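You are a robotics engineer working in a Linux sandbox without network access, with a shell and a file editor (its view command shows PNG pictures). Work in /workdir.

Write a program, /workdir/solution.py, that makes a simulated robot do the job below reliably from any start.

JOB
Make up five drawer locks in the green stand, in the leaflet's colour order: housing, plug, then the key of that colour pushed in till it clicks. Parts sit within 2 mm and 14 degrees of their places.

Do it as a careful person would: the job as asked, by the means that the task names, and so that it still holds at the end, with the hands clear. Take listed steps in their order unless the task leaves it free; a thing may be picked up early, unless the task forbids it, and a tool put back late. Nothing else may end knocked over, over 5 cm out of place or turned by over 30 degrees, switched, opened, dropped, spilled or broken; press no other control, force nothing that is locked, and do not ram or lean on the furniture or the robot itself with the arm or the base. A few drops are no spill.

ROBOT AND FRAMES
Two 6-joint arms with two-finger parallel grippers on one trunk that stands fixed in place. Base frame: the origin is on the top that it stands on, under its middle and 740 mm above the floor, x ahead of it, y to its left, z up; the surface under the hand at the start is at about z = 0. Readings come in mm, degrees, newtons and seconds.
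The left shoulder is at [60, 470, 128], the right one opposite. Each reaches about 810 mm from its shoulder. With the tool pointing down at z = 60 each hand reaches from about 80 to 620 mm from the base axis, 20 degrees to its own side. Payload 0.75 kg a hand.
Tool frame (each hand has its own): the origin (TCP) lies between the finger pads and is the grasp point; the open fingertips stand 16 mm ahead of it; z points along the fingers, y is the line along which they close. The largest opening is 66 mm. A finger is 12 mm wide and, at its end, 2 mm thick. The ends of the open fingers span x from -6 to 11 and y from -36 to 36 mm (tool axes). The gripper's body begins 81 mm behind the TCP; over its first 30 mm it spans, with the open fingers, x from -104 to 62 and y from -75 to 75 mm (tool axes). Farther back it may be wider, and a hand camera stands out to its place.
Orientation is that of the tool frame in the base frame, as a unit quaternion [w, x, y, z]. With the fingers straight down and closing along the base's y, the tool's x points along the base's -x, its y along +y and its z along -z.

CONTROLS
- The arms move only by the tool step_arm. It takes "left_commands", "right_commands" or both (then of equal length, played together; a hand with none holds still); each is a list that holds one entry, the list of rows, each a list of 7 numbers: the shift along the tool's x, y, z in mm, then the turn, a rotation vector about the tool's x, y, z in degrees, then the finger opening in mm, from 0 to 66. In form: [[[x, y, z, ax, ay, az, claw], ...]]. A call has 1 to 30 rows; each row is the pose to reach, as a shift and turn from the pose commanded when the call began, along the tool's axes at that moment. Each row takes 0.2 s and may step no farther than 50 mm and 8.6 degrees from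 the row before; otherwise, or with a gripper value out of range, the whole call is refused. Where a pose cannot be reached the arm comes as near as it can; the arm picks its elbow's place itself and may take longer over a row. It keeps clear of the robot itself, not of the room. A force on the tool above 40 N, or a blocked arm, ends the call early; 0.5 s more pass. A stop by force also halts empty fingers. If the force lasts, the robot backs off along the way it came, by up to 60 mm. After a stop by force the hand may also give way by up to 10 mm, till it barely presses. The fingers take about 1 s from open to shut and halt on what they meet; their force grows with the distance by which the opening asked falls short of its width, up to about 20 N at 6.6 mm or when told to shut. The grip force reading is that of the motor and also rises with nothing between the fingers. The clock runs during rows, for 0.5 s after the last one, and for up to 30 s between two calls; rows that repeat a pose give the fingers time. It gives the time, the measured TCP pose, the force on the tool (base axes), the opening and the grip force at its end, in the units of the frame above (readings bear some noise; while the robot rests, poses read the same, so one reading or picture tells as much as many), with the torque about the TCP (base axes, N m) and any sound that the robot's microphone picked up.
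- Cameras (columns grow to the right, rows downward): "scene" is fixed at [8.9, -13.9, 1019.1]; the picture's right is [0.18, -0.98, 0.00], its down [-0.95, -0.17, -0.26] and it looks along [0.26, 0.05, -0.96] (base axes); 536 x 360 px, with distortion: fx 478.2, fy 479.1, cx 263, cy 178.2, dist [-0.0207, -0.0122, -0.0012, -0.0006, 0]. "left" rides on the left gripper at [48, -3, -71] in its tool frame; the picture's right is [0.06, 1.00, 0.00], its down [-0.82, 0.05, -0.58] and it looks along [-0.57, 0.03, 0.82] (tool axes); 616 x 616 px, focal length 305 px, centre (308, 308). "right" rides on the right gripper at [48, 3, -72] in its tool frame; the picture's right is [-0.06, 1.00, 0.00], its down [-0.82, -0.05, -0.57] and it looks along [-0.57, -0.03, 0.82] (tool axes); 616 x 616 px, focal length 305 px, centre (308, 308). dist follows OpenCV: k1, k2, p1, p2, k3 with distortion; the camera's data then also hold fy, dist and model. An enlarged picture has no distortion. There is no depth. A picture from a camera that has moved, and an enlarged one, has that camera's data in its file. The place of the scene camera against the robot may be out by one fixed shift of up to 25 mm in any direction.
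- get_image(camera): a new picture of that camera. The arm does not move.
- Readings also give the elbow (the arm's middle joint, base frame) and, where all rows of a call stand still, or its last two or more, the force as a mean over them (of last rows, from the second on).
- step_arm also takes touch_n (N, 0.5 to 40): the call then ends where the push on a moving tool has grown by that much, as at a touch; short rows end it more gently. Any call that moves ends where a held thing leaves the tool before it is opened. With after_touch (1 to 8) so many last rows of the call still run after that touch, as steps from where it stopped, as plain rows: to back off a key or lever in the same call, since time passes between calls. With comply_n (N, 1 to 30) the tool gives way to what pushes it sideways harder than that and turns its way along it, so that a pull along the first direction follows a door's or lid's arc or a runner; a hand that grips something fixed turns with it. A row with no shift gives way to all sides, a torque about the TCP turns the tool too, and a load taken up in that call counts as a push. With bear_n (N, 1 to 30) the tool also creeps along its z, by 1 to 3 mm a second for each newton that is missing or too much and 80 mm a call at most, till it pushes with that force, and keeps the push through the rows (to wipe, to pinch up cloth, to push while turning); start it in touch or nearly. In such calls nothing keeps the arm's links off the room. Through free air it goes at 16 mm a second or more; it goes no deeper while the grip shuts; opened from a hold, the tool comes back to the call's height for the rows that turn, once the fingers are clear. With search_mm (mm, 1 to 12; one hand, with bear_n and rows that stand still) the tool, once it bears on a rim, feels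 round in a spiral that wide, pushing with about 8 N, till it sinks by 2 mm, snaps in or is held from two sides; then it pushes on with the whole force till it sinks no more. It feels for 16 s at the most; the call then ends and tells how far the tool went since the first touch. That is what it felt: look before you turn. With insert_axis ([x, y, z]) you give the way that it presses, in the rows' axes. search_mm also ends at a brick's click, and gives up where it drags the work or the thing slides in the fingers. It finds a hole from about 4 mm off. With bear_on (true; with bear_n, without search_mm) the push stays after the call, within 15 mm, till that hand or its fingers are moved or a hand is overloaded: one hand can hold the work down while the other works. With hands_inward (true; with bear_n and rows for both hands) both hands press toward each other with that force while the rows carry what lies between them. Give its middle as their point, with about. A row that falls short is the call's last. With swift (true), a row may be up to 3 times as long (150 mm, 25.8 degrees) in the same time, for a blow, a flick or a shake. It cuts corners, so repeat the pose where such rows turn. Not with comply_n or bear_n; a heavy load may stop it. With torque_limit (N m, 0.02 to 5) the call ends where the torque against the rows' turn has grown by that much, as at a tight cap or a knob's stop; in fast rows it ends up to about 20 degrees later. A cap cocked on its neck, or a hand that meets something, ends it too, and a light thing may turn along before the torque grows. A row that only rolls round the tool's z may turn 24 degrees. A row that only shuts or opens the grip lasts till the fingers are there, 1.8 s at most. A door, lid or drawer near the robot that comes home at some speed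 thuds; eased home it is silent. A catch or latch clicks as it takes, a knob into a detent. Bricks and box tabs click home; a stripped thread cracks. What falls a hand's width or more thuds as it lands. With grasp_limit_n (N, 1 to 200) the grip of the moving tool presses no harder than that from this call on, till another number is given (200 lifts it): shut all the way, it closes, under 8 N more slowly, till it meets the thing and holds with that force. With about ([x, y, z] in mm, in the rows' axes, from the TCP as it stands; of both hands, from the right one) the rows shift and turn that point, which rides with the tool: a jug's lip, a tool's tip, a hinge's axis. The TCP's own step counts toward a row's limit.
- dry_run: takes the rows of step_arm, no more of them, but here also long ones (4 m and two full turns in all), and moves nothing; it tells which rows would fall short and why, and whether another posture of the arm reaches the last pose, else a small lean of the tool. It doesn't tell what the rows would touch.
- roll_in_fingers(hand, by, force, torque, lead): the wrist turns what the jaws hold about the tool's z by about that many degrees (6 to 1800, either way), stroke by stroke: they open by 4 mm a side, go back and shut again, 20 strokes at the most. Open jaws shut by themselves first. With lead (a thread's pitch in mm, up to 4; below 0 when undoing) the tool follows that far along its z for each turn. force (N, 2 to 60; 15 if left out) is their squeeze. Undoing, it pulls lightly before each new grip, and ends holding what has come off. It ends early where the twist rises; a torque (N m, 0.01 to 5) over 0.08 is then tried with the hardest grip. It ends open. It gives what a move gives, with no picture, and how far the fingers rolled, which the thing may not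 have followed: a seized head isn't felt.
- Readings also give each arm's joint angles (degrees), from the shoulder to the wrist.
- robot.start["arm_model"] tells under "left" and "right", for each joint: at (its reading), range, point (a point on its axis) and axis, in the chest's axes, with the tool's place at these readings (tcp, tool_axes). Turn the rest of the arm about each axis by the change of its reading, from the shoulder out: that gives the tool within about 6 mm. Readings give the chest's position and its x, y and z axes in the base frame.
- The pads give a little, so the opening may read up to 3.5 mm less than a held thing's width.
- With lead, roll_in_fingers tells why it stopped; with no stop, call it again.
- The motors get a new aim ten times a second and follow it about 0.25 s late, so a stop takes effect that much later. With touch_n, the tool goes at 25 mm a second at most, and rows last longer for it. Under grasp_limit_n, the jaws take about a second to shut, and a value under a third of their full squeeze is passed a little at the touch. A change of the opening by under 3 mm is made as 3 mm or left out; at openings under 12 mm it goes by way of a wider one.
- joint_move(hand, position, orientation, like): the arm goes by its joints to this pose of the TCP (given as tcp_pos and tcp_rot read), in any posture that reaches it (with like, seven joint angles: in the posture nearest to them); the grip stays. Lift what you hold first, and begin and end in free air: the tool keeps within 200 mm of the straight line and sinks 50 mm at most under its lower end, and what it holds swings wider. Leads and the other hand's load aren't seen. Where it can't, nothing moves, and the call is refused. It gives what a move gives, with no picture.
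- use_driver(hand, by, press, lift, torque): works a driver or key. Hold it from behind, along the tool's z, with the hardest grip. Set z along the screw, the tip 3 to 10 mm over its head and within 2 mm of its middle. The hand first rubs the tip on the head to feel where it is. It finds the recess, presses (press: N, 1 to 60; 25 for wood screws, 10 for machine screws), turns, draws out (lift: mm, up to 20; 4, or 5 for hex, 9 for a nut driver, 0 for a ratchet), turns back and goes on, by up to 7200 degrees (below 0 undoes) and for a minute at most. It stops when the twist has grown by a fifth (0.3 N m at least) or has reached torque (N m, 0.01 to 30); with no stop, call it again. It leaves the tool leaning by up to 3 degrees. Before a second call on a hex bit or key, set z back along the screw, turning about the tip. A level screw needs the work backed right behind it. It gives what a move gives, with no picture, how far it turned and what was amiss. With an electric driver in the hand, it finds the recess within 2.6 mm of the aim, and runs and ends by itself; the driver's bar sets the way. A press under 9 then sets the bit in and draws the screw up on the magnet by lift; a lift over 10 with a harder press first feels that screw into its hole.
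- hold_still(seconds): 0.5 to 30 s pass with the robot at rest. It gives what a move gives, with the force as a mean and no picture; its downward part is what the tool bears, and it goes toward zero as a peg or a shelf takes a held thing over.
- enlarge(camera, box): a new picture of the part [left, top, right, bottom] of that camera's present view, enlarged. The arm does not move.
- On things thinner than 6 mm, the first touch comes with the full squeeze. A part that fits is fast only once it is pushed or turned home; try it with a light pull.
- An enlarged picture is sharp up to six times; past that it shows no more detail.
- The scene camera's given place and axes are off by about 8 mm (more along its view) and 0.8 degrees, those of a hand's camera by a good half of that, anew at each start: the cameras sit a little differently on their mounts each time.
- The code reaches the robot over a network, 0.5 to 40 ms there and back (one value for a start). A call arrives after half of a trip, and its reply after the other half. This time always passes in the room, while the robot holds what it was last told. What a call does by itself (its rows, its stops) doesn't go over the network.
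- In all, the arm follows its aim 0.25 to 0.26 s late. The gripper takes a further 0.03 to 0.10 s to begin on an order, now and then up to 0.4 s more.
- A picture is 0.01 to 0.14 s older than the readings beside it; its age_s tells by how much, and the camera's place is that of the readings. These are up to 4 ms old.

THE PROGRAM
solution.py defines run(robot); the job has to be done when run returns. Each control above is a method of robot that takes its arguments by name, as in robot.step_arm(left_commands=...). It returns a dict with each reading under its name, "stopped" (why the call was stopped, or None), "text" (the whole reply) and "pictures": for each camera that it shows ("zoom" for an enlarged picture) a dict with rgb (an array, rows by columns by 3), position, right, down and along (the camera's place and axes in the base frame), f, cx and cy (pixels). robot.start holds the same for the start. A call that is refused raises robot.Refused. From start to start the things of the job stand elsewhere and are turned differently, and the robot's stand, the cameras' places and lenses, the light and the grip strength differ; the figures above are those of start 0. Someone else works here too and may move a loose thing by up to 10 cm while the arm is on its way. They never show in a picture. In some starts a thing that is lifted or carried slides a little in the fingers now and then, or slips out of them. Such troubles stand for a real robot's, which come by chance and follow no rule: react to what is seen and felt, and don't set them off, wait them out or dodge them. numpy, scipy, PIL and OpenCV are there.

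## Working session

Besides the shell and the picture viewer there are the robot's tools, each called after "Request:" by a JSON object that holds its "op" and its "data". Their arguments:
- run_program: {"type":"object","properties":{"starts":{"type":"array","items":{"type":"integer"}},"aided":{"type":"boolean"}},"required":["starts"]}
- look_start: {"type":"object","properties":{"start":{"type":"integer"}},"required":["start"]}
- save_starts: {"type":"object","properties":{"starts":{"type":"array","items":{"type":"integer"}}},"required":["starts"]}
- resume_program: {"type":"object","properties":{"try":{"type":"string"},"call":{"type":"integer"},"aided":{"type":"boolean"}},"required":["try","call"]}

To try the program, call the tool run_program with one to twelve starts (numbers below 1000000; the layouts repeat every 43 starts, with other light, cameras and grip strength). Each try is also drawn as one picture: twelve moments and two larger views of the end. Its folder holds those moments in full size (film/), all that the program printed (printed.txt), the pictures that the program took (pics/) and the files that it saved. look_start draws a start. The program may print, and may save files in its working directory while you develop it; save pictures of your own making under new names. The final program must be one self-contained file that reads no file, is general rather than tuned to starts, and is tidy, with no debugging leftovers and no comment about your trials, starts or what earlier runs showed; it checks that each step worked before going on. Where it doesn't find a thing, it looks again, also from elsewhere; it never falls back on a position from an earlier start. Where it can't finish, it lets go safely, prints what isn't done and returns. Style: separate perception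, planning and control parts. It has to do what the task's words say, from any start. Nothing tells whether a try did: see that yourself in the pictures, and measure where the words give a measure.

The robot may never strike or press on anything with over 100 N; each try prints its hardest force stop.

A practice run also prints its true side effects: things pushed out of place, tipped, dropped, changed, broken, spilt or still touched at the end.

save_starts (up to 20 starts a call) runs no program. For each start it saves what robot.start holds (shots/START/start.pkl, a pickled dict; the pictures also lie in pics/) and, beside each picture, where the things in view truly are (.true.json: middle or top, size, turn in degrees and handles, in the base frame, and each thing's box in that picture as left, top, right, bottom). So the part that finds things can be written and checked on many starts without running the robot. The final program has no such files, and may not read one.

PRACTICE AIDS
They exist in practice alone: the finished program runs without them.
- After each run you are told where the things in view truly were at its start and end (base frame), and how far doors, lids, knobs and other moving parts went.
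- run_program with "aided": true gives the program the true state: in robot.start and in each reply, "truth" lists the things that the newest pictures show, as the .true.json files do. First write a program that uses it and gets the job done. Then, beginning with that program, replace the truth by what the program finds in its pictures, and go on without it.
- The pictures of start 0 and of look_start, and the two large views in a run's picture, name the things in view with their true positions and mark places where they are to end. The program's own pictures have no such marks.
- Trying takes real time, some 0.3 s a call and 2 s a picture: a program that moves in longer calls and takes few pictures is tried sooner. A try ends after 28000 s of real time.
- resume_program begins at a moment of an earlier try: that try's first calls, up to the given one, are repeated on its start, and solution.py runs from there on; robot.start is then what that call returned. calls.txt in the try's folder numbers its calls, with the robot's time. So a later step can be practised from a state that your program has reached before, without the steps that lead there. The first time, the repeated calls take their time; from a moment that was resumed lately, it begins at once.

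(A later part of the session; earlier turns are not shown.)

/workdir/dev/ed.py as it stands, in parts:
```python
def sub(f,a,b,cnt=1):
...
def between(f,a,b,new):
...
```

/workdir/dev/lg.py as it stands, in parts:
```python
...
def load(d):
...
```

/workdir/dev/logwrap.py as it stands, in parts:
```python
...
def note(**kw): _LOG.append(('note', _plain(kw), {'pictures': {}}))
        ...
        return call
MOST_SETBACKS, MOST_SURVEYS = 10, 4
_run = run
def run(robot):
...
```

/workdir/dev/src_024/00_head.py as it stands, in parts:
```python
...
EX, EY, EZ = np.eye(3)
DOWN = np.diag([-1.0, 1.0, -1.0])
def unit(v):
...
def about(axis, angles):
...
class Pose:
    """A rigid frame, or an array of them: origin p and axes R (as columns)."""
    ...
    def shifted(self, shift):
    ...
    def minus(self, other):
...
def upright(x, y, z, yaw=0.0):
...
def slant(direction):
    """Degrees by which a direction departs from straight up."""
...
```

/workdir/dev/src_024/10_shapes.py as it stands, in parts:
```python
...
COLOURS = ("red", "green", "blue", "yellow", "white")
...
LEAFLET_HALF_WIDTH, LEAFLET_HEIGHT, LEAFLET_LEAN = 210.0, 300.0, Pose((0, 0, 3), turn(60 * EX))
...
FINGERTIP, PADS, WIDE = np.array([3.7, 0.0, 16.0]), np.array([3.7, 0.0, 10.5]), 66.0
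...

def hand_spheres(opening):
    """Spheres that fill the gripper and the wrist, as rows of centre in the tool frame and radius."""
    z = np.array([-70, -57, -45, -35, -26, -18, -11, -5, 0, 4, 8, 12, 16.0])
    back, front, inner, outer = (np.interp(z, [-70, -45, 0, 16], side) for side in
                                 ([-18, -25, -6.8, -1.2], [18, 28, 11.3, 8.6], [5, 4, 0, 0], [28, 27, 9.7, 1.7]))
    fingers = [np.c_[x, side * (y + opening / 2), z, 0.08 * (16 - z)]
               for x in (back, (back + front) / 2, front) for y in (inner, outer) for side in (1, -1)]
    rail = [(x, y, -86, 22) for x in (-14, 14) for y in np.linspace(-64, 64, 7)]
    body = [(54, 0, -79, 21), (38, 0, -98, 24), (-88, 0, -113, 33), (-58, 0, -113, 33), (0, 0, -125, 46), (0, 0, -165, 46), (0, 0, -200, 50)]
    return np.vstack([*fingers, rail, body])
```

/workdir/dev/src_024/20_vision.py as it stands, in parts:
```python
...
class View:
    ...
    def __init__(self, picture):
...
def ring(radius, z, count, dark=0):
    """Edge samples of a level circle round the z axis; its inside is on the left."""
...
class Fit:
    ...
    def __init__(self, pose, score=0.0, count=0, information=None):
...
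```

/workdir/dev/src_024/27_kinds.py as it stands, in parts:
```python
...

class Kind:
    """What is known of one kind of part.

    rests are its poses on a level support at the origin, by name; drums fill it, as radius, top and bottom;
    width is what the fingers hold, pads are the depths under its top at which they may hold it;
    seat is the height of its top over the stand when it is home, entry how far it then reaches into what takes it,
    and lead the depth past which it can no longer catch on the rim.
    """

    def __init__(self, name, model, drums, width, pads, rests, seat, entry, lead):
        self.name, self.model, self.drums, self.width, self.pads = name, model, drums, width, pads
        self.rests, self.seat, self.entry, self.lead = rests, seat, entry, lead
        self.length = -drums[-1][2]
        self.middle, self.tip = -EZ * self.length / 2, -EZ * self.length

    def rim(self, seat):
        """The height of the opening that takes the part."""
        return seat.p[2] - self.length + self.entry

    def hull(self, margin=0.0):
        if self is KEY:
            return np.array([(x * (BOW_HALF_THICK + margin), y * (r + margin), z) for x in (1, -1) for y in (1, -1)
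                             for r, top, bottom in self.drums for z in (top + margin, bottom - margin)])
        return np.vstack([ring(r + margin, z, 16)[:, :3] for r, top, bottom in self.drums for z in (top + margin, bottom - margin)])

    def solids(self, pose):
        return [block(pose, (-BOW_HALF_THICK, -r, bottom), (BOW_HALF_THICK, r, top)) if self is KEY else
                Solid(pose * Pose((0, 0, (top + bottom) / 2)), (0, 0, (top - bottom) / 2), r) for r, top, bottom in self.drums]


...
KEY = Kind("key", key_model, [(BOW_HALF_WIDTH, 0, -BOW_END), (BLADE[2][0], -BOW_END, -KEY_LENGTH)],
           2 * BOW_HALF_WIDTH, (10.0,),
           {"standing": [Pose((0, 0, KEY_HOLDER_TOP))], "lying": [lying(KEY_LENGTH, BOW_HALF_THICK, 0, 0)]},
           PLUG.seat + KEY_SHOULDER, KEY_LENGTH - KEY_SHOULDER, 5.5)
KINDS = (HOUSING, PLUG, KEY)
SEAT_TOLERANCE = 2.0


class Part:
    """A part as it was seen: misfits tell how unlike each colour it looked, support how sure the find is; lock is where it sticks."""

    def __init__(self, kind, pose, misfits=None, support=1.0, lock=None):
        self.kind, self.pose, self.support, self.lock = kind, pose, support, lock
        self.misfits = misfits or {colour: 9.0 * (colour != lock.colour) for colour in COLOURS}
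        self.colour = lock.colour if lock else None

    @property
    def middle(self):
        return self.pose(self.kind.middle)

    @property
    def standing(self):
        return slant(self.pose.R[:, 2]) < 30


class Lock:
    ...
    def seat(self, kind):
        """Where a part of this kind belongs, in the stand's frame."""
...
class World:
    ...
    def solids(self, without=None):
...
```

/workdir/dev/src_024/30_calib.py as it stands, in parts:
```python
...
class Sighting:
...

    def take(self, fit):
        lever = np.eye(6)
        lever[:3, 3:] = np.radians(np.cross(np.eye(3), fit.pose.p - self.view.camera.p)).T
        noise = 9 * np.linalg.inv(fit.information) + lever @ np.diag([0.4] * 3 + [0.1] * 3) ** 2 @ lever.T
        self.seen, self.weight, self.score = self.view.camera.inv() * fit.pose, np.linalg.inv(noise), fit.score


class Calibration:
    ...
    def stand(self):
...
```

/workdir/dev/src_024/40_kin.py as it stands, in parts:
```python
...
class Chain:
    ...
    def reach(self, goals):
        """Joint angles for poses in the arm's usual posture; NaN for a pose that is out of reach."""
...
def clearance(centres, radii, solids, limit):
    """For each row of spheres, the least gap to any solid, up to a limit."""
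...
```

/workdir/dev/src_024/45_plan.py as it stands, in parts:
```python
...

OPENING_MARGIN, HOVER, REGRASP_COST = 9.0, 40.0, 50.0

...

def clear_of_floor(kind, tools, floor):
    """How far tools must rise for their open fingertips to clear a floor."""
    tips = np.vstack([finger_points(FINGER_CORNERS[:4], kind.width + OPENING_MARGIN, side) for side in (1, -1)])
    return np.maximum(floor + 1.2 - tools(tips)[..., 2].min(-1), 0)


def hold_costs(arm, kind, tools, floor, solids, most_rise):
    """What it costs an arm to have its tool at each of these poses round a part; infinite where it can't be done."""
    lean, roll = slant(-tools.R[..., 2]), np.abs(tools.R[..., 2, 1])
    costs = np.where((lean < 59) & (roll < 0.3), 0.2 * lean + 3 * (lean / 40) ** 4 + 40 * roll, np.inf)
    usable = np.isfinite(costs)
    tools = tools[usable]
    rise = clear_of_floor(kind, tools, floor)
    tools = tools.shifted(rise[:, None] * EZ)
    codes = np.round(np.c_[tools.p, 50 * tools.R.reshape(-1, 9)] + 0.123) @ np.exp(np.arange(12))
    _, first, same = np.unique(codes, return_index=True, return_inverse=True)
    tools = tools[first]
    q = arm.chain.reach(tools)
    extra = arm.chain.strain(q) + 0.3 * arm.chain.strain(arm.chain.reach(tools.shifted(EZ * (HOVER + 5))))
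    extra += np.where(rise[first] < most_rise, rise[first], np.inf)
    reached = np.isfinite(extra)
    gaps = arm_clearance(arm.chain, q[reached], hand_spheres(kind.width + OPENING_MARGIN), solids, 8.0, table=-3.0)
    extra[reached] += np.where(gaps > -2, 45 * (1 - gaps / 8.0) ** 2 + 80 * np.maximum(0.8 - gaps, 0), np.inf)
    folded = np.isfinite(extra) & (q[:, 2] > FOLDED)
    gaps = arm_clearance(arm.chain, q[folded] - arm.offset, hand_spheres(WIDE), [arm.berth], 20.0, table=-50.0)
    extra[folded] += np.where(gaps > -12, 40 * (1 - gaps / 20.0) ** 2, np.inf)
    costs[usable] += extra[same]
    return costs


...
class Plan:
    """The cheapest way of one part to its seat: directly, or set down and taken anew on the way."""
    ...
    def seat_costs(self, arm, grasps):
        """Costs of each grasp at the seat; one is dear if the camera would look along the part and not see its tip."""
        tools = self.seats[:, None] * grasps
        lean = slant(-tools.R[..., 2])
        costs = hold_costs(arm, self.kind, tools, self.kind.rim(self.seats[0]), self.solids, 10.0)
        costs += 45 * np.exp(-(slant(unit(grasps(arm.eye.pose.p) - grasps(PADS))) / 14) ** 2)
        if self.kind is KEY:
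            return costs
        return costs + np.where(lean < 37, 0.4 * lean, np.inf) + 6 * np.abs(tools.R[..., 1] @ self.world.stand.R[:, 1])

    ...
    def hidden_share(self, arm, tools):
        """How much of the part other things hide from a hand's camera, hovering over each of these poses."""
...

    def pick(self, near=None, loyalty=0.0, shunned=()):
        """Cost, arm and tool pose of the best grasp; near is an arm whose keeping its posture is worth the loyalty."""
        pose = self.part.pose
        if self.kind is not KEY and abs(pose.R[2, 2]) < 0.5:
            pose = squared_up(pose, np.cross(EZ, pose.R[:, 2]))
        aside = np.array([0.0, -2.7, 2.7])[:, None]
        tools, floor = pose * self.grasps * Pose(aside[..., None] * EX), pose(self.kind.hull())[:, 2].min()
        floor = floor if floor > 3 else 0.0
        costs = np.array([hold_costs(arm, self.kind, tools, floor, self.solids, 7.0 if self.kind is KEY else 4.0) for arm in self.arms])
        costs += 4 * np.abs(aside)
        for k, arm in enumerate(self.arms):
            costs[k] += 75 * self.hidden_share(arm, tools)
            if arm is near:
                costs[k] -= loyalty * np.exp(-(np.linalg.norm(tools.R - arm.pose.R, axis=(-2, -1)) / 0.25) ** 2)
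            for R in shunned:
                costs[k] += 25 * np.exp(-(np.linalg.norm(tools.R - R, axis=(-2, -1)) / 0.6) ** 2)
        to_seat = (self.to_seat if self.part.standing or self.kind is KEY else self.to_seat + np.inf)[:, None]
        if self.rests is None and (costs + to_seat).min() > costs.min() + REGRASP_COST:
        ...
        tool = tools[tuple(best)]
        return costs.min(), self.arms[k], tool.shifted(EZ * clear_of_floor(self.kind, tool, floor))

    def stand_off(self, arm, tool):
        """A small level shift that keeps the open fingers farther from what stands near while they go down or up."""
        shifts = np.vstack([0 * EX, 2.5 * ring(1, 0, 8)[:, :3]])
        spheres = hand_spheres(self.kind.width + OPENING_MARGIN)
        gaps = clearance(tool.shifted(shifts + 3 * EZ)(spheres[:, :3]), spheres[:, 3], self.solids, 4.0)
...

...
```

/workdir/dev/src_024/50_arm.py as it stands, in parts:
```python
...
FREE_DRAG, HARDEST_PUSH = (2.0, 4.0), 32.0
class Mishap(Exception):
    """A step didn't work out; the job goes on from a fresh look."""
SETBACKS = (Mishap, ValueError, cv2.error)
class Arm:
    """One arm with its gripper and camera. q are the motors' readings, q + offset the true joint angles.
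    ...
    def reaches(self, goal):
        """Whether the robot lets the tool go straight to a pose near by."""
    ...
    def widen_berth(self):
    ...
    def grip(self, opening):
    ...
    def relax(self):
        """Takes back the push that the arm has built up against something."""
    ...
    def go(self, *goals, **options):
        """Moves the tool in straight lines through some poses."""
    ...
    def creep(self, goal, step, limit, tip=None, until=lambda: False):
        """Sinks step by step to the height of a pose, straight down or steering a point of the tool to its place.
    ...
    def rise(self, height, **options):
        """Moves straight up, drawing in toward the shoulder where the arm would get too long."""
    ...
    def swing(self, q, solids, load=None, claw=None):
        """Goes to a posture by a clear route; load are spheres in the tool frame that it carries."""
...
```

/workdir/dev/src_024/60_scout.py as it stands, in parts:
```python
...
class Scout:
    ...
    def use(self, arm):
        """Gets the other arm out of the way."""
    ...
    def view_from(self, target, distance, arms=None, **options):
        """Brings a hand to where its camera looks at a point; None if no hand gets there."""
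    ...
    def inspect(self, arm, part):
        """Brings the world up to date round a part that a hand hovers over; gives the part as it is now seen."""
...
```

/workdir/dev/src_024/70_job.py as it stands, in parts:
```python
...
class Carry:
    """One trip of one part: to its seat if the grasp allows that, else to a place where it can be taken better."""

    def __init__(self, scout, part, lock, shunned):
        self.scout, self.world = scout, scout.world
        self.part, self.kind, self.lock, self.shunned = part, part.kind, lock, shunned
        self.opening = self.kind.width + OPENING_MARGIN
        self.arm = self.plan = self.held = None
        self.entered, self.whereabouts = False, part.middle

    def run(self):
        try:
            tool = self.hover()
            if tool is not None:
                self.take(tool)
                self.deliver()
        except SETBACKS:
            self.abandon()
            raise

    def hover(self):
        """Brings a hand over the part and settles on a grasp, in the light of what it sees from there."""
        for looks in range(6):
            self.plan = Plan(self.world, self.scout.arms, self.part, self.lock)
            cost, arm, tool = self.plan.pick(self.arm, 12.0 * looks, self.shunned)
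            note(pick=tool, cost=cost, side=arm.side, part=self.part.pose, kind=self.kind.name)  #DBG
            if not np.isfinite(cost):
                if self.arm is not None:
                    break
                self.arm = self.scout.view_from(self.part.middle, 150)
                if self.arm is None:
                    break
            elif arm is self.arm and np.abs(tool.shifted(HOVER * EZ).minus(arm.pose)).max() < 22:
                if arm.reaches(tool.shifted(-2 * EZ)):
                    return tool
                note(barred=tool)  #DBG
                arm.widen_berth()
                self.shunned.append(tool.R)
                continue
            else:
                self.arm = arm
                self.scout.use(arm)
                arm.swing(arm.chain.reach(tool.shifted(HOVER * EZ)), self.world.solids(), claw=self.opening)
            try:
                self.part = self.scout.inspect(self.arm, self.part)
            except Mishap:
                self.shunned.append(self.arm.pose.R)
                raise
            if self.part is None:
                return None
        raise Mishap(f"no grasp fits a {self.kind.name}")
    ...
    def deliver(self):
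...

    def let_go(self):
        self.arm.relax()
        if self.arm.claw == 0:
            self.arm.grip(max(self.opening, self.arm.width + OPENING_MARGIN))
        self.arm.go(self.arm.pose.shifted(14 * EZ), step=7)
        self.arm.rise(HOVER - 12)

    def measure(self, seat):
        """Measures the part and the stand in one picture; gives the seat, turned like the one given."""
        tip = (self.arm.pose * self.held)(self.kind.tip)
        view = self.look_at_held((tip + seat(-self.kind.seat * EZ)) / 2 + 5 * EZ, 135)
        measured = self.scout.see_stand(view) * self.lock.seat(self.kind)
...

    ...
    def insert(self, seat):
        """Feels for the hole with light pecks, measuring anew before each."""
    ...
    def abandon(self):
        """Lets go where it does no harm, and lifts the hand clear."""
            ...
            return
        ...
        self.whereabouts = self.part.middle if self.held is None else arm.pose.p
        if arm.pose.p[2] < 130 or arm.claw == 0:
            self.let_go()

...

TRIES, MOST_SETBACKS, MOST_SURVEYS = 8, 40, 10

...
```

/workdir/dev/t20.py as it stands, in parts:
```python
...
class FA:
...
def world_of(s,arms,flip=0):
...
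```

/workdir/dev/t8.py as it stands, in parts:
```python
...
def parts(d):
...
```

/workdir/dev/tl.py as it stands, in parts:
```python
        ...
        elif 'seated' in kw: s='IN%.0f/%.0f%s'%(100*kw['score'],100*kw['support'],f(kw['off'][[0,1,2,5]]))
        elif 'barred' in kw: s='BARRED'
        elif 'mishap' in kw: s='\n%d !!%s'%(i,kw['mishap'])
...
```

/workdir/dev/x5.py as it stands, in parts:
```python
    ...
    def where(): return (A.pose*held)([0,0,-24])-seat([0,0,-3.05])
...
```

```bash
cd /workdir; export OMP_NUM_THREADS=1 OPENBLAS_NUM_THREADS=1; sed -n 215,290p dev/src/20_vision.py; python3 - <<'E'
import sys,re; sys.path.insert(0,'dev')
from ed import *
sub('27_kinds','''        self.length = -drums[-1][2]
''','''        self.length, self.opening = -drums[-1][2], width + OPENING_MARGIN
''')
sub('27_kinds','''

class Kind:''','''
OPENING_MARGIN, SEAT_TOLERANCE = 9.0, 2.0


class Kind:''')
sub('27_kinds','SEAT_TOLERANCE = 2.0\n\n\nclass Part','\n\nclass Part')
sub('45_plan','OPENING_MARGIN, HOVER, REGRASP_COST = 9.0, 40.0, 50.0','HOVER, PULL, REGRASP_COST = 40.0, 45.0, 50.0')
sub('45_plan','def clear_of_floor(kind, tools, floor):\n    """How far tools must rise for their open fingertips','def clear_of_floor(opening, tools, floor):\n    """How far tools must rise for their fingertips')
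sub('45_plan','FINGER_CORNERS[:4], kind.width + OPENING_MARGIN','FINGER_CORNERS[:4], opening')
sub('45_plan','def hold_costs(arm, kind,','def hold_costs(arm, opening,')
sub('45_plan','rise = clear_of_floor(kind,','rise = clear_of_floor(opening,')
sub('45_plan','hand_spheres(kind.width + OPENING_MARGIN)','hand_spheres(opening)')
sub('45_plan','hand_spheres(self.kind.width + OPENING_MARGIN)','hand_spheres(self.kind.opening)')
sub('45_plan','hold_costs(arm, self.kind,','hold_costs(arm, self.kind.opening,',9)
sub('45_plan','clear_of_floor(self.kind,','clear_of_floor(self.kind.opening,',9)
sub('70_job','hold_costs(arm, self.kind,','hold_costs(arm, self.kind.opening,',9)
sub('70_job','clear_of_floor(kind,','clear_of_floor(kind.opening,',9)
sub('70_job','        self.opening = self.kind.width + OPENING_MARGIN\n','')
sub('70_job','self.opening','self.kind.opening',9)
sub('70_job','claw=self.kind.opening)\n        if not arm.creep','claw=kind.opening)\n        if not arm.creep')
between('45_plan','        costs += 4 * np.abs(aside)\n','        to_seat = (self','''        costs += 4 * np.abs(aside) + self.leanings(tools, *wishes)
''')
sub('45_plan','''    def pick(self, near=None, loyalty=0.0, shunned=()):
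        """Cost, arm and tool pose of the best grasp; near is an arm whose keeping its posture is worth the loyalty."""''','''    def leanings(self, tools, near=None, loyalty=0.0, shunned=()):
        """Each arm's costs for a poor view from over these poses, for turns that have failed, and for leaving the posture that it has."""
        def likeness(R, spread):
            return np.exp(-(np.linalg.norm(tools.R - R, axis=(-2, -1)) / spread) ** 2)

        costs = [75 * self.hidden_share(arm, tools) - loyalty * (arm is near) * likeness(arm.pose.R, 0.25) for arm in self.arms]
        return np.array(costs) + 25 * sum(likeness(R, 0.6) for R in shunned)

    def pick(self, *wishes):
        """Cost, arm and tool pose of the best grasp."""''')
sub('45_plan','''    def stand_off(''','''    def drag(self, *wishes):
        """Cost, arm, tool pose and pull for sliding the part to more room, with the shut fingertips pressed on it."""
        kind, pose = self.kind, self.part.pose
        hull, pulls = pose(kind.hull()), PULL * ring(1, 0, 16)[:, :3]
        ways = hull + (np.linspace(0, 1, 7)[:, None, None] * pulls).reshape(-1, 1, 3)
        gaps = clearance(ways, np.zeros(len(hull)), self.solids, 30.0).reshape(7, -1)
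        inward = pulls @ unit(self.world.stand.p - pose.p) / PULL
        gains = np.where(gaps.min(0) > min(gaps[0, 0], 2) - 1, gaps[-1] - gaps[0] + 3 * inward, -np.inf)
        best = np.argsort(-gains)[:5]
        shares = np.array([0.0] if self.part.standing else [0.22, 0.55, 0.85] if kind is KEY else [0.5, 0.25, 0.75])
        spots = pose(np.outer(shares, kind.tip)) * [1, 1, 0] + hull[:, 2].max() * EZ
        leans = np.array([0.0, 20, -20, 35, -35, 50, -50])
        R = about(EZ, np.arange(0, 360.0, 15))[:, None] @ DOWN @ about(EY, leans)
        tools = Pose(spots[:, None, None], R) * Pose(np.outer(4.9 * np.sign(leans), EX) - FINGERTIP)
        steps = (np.linspace(0, 1, 3)[:, None, None] * pulls[best])[:, :, None, None, None]
        costs = np.array([hold_costs(arm, 0.0, tools.shifted(steps), 0.0, self.solids, 4.0).max(0) for arm in self.arms])
        costs += self.leanings(tools, *wishes)[:, None] + 20 * np.arange(len(shares))[:, None, None] - 4 * gains[best, None, None, None]
        k, pull, *tool = np.unravel_index(costs.argmin(), costs.shape)
        return costs.min(), self.arms[k], tools[tuple(tool)], pulls[best[pull]]

    def stand_off(''')
between('70_job','    def run(self):','    def take(','''    def run(self):
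        try:
            tool, pull = self.hover()
            if pull is not None:
                self.drag(tool, pull)
            elif tool is not None:
                self.take(tool)
                self.deliver()
        except SETBACKS:
            self.abandon()
            raise

    def decide(self, looks):
        """Arm and tool pose for a grasp; where none fits, or only an awkward one that has failed before, for a drag with its pull."""
        self.plan = Plan(self.world, self.scout.arms, self.part, self.lock)
        wishes = self.arm, 12.0 * looks, self.shunned
        cost, arm, tool = self.plan.pick(*wishes)
        note(pick=tool, cost=cost, side=arm.side, part=self.part.pose, kind=self.kind.name)  #DBG
        if not self.part.lock and (np.isinf(cost) or cost > 300 and self.failures > 1):
            drag_cost, *drag = self.plan.drag(*wishes)
            note(drag=drag[1], cost=drag_cost, side=drag[0].side, pull=drag[2])  #DBG
            if np.isfinite(drag_cost):
                return drag
        return (arm, tool, None) if np.isfinite(cost) else (None, None, None)

    def hover(self):
        """Brings a hand over the part and settles on a tool pose and a pull, in the light of what it sees from there."""
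        for looks in range(6):
            arm, tool, pull = self.decide(looks)
            if arm is None:
                if looks:
                    break
                self.arm = self.scout.view_from(self.part.middle, 150)
                if self.arm is None:
                    break
            elif arm is self.arm and np.abs(tool.shifted(HOVER * EZ).minus(arm.pose)).max() < 22:
                if arm.reaches(tool.shifted(-2 * EZ)):
                    return tool, pull
                note(barred=tool)  #DBG
                arm.widen_berth()
                self.shunned.append(tool.R)
                continue
            else:
                self.arm = arm
                self.scout.use(arm)
                arm.swing(arm.chain.reach(tool.shifted(HOVER * EZ)), self.world.solids(), claw=self.kind.opening)
            try:
                self.part = self.scout.inspect(self.arm, self.part)
            except Mishap:
                self.shunned.append(self.arm.pose.R)
                raise
            if self.part is None:
                return None, None
        raise Mishap(f"no grasp fits a {self.kind.name}")

    def drag(self, tool, pull):
        arm = self.arm
        self.shunned.append(tool.R)
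        arm.go(Pose(arm.pose.p, tool.R), tool.shifted(22 * EZ), claw=0)
        arm.creep(tool.shifted(-12 * EZ), 3.0, 4.0, FINGERTIP)
        note(pressed=arm.pose.minus(tool), force=arm.force)  #DBG
        if arm.pose.p[2] > tool.p[2] + 6:
            raise Mishap(f"the way down to a {self.kind.name} is blocked")
        start = arm.pose
        for share in np.linspace(0.25, 1, 4):
            arm.go(start.shifted(share * pull + (arm.pose.p[2] - start.p[2] - 1.5 * (arm.force[2] < 7)) * EZ), step=4, pressing=True)
            note(dragged=arm.pose.minus(start), force=arm.force)  #DBG
            if np.linalg.norm(arm.force) > HARDEST_PUSH:
                break
        self.part.pose = self.part.pose.shifted((arm.pose.p - start.p) * [1, 1, 0])
        self.shunned.clear()
        self.lift_clear()

''')
sub('70_job','''    def __init__(self, scout, part, lock, shunned):
        self.scout, self.world = scout, scout.world
''','''    def __init__(self, scout, part, lock, shunned):
        self.scout, self.world, self.failures = scout, scout.world, len(shunned)
''')
between('70_job','    def let_go(','    def measure(','''    def let_go(self):
        if self.arm.holding:
            self.arm.relax()
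            self.arm.grip(max(self.kind.opening, self.arm.width + OPENING_MARGIN))
        self.lift_clear()

    def lift_clear(self):
        self.arm.go(self.arm.pose.shifted(14 * EZ), step=7)
        self.arm.rise(HOVER - 12)

''')
sub('70_job','''        if arm.pose.p[2] < 130 or arm.claw == 0:''','''        if arm.pose.p[2] < 130 or arm.holding:''')
sub('70_job','TRIES, MOST_SETBACKS, MOST_SURVEYS = 8, 40, 10','TRIES, MOST_SETBACKS, MOST_SURVEYS = 10, 40, 10')
E
sed -i "s/        elif 'barred' in kw/        elif 'drag' in kw: s='DRAG %s c%.0f lean%.0f%s'%(kw['side'][0],kw['cost'],slant(-kw['drag'].R[:,2]),f(kw['pull'][:2]))\n        elif 'pressed' in kw: s='press'+f(kw['pressed'][:3])+'%.0fN'%kw['force'][2]\n        elif 'dragged' in kw: s='dr'+f(kw['dragged'][:3])+'%.0fN'%kw['force'][2]\n        elif 'let_fall' in kw: s='LETFALL'\n        elif 'barred' in kw/" dev/tl.py
cat > dev/x_drop.py <<'E'

import random as _rnd
_rnd.seed()
_P = {'key': 0.55, 'plug': 0.15, 'housing': 0.15}
_bring, _commands = Carry.bring, Arm.commands
_fallen = {}
def _bring2(self, goal, height):
    k = (self.kind.name, self.lock.index)
    if _fallen.get(k, 0) < 1 and _rnd.random() < _P[self.kind.name]:
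        _fallen[k] = 1; self.arm._fall = True
    try: _bring(self, goal, height)
    finally: self.arm._fall = False
def _commands2(self, aims):
    c = _commands(self, aims)
    if getattr(self, '_fall', False) and len(aims) < 25:
        self._fall = False; rows = c[self.side + '_commands'][0]; k = _rnd.randrange(len(rows))
        rows += [list(rows[-1]) for _ in range(6)]
        for r in rows[k:k + 3]: r[6] = min(self.width + 14, 66)
        note(let_fall=k)
    return c
Carry.bring, Arm.commands = _bring2, _commands2
_DEV_CAPS = (25, 6)
E
sed -i "s/^MOST_SETBACKS, MOST_SURVEYS = 10, 4/MOST_SETBACKS, MOST_SURVEYS = globals().get('_DEV_CAPS', (12, 4))/" dev/logwrap.py
cat > dev/t41.py <<'E'
from t20 import *
s=24; st=pickle.load(open('shots/%d/start.pkl'%s,'rb')); arms=[FA(st,'left'),FA(st,'right')]; W=world_of(s,arms)
W.leaflet=upright(486.5,-148,0,-83.3)*LEAFLET_LEAN
W.parts=[]
for l in W.locks:
    for k in KINDS[:2]: l.parts[k]=l.seat(k)
p=Part(KEY,upright(469,-131,0,-76)*KEY.rests['lying'][0],dict.fromkeys(COLOURS,0.)); p.pose=p.pose.shifted(np.array([476,-158,3])-p.pose.p); W.parts=[p]
for _ in range(3):
    t=time.time(); P=Plan(W,arms,p,W.locks[3]); print(P.pick()[0],time.time()-t); c,a,tool,pull=P.drag(); print(c,a.side,tool.p,slant(-tool.R[:,2]),pull,time.time()-t); p.pose=p.pose.shifted(pull)
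E
python3 dev/t41.py; python3 dev/t20.py "[30,31,4]"
```

```text
def support_of(view, edges, centre):
    """How well the picture bears out a model's edges all round its centre: the mean over the worse half of eight sectors."""
    uv, normal = image_edges(view, edges)
    offsets, strengths = edge_peaks(view, uv, normal, edges[:, 6], max(2.5, view.scale(centre)))
    met = np.where(view.shows(uv), (strengths * np.exp(-0.5 * (offsets / max(1.0, 0.3 * view.scale(centre))) ** 2)).max(1), 0.2)
    sectors = (np.arctan2(*(uv - view.project(centre)).T) // (np.pi / 4)).astype(int) % 8
    return np.sort([met[sectors == k].mean() if (sectors == k).any() else 0.5 for k in range(8)])[:4].mean()


def slide_scores(view, edges, shifts, blur):
    """How well edges meet the picture's colour steps under each of some shifts in space."""
    uv, normal = image_edges(view, edges)
    at = view.project(edges[None, :, :3] + shifts[:, None])
    image, side = view.tone(blur), normal * blur * 1.4
    strength, size = contrast(sample(image, at + side) - sample(image, at - side), edges[:, 6])
    seen = view.shows(at)
    strength = 0.5 * strength + 0.5 * size / (size + 0.15)
    return ((strength - 0.2) * seen).mean(1)


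def match(view, edges, p, R, spread):
    """How well a model's edges meet those of the picture, for many poses given as origins p and axes R."""
    field, shrink = view.field(spread)
    local = np.float32(view.camera.R.T @ R)
    origin = np.float32((p - view.camera.p) @ view.camera.R)
    scores = []
    for k in range(0, len(p), 1500):
        at = local[k:k + 1500] @ np.float32(edges[:, :3].T) + origin[k:k + 1500, :, None]
        along = local[k:k + 1500] @ np.float32(edges[:, 3:6].T)
        depth = np.maximum(at[:, 2], 1)
        x, y = at[:, 0] / depth, at[:, 1] / depth
        way = np.rint(np.arctan2(along[:, 0] - x * along[:, 2], y * along[:, 2] - along[:, 1]) * (8 / np.pi)).astype(int) % 8
        u, v = (np.clip((c * np.float32(f) + np.float32(centre)) / shrink + 1, 0, limit - 1).astype(int)
                for c, f, centre, limit in zip((x, y), view.focal, view.centre, field.shape[1::-1]))
        scores.append(field[v, u, way].mean(1))
    return np.concatenate(scores)


def hunt(view, edges, p, R, slack, spreads, count=4, crowd=1500):
    """The few best poses of a model, bred from many rough ones with ever smaller changes.

    slack is the first change across the line of sight and along it in mm, and of tilt and turn in degrees;
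    spreads are the ever smaller distances in mm over which an edge counts as met.
    """
    random = np.random.default_rng(0)
    scale = view.scale(np.median(p, 0))
    probe = edges[::max(1, len(edges) // 6), :3]
    for round_, spread in enumerate(spreads):
        order = np.argsort(-match(view, edges, p, R, spread * scale))[:crowd]
        p, R = p[order], R[order]
        marks = view.project(probe @ R.transpose(0, 2, 1) + p[:, None])
        free, kept = np.ones(len(p), bool), []
        last = round_ == len(spreads) - 1
        while free.any() and len(kept) < (count if last else count + 40 // (1 + round_)):
            kept.append(free.argmax())
            free &= np.abs(marks - marks[kept[-1]]).max((1, 2)) > 1.5 * spread * scale
        if last:
            return [Pose(p[k], R[k]) for k in kept]
        parents = np.resize(kept, crowd)
        step = random.normal(size=(crowd, 7)) * np.array(slack)[[0, 0, 0, 1, 2, 2, 3]] * spread / spreads[0]
        step *= random.uniform(0.2, 1, (crowd, 1)) * (np.arange(crowd) >= len(kept))[:, None]
        p = p[parents] + step[:, :3] * [1, 1, 0] + step[:, 3:4] * unit(p[parents] - view.camera.p)
        R = Rotation.from_rotvec(step[:, 4:], degrees=True).as_matrix() @ R[parents]


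def spread_out(poses, shifts):
    """Origins and axes of each pose under each shift."""
    return (np.concatenate([pose.p + shifts for pose in poses]),
            np.concatenate([np.broadcast_to(pose.R, (len(shifts), 3, 3)) for pose in poses]))
inf 0.030127763748168945
-129.2384078438526 right [ 474.86 -144.2    23.93] 20.00000000000001 [-37.42  25.     0.  ] 0.4855620861053467
147.4086855571014 0.4919450283050537
-11.191868158270546 right [ 438.22 -118.43   21.95] 0.0 [-37.42  25.     0.  ] 1.0126969814300537
50.745026019305 0.03695273399353027
-5.047219512336979 right [400.8  -93.43  21.95] 0.0 [-8.78 44.14  0.  ] 0.5597658157348633
30  l0 l0 l0 l10 r0 | l0 _l37(435)>_r45>r0 l0 l10 r20 | r10 r0 r0 r0 r0 | 14s
31  l0 l10 l0 l0 l10 | _l37(286)>_l45>l0 l0 _l38(131)>r0 l0 l10 | r20 r20 r0 r0 r0 | 16s
4  l0 l0 l0 l0 r0 | l10(81) r0 _l23(355)>_r38>r0 r0 r0 | r0 r0 r0 r0 r0 | 14s
```

```bash
cd /workdir; ls; ls dev dev/src; wc -l dev/src/*
```

```text
dev
pics
runs
shots
solution.py
start0
view
dev:
an.py
base0.py
build.py
c_finger.py
c_key.py
c_key2.py
c_kin.py
c_leaf.py
c_parts.py
c_stand.py
cam.py
ed.py
fr.pkl
kin.py
lg.py
logwrap.py
mis.py
mont.py
opt_017_start30.pkl
opt_018_start10.pkl
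opt_018_start2.pkl
opt_018_start23.pkl
opt_018_start24.pkl
opt_018_start31.pkl
opt_018_start5.pkl
opt_018_start6.pkl
opt_018_start8.pkl
pk.py
pv.py
rows.pkl
self.pkl
slip.py
src
src_019
src_022
src_023
src_024
src_old
standobs.pkl
stands.pkl
t1.py
t10.py
t11.py
t12.py
t13.py
t14.py
t16.py
t17.py
t18.py
t19.py
t2.py
t20.py
t21.py
t22.py
t23.py
t24.py
t25.py
t26.py
t27.py
t28.py
t29.py
t3.py
t30.py
t31.py
t32.py
t33.py
t34.py
t35.py
t36.py
t37.py
t38.py
t39.py
t4.py
t40.py
t41.py
t5.py
t6.py
t7.py
t8.py
t9.py
tab.py
tl.py
tools.py
x1.py
x2.py
x3.py
x4.py
x5.py
x6.py
x7.py
x8.py
x_drop.py
xc.py
xh.py

dev/src:
00_head.py
10_shapes.py
20_vision.py
25_models.py
27_kinds.py
30_calib.py
35_find.py
40_kin.py
45_plan.py
50_arm.py
60_scout.py
70_job.py
   137 dev/src/00_head.py
    60 dev/src/10_shapes.py
   285 dev/src/20_vision.py
   193 dev/src/25_models.py
   138 dev/src/27_kinds.py
   102 dev/src/30_calib.py
   296 dev/src/35_find.py
   101 dev/src/40_kin.py
   220 dev/src/45_plan.py
   207 dev/src/50_arm.py
   217 dev/src/60_scout.py
   337 dev/src/70_job.py
  2293 total
```

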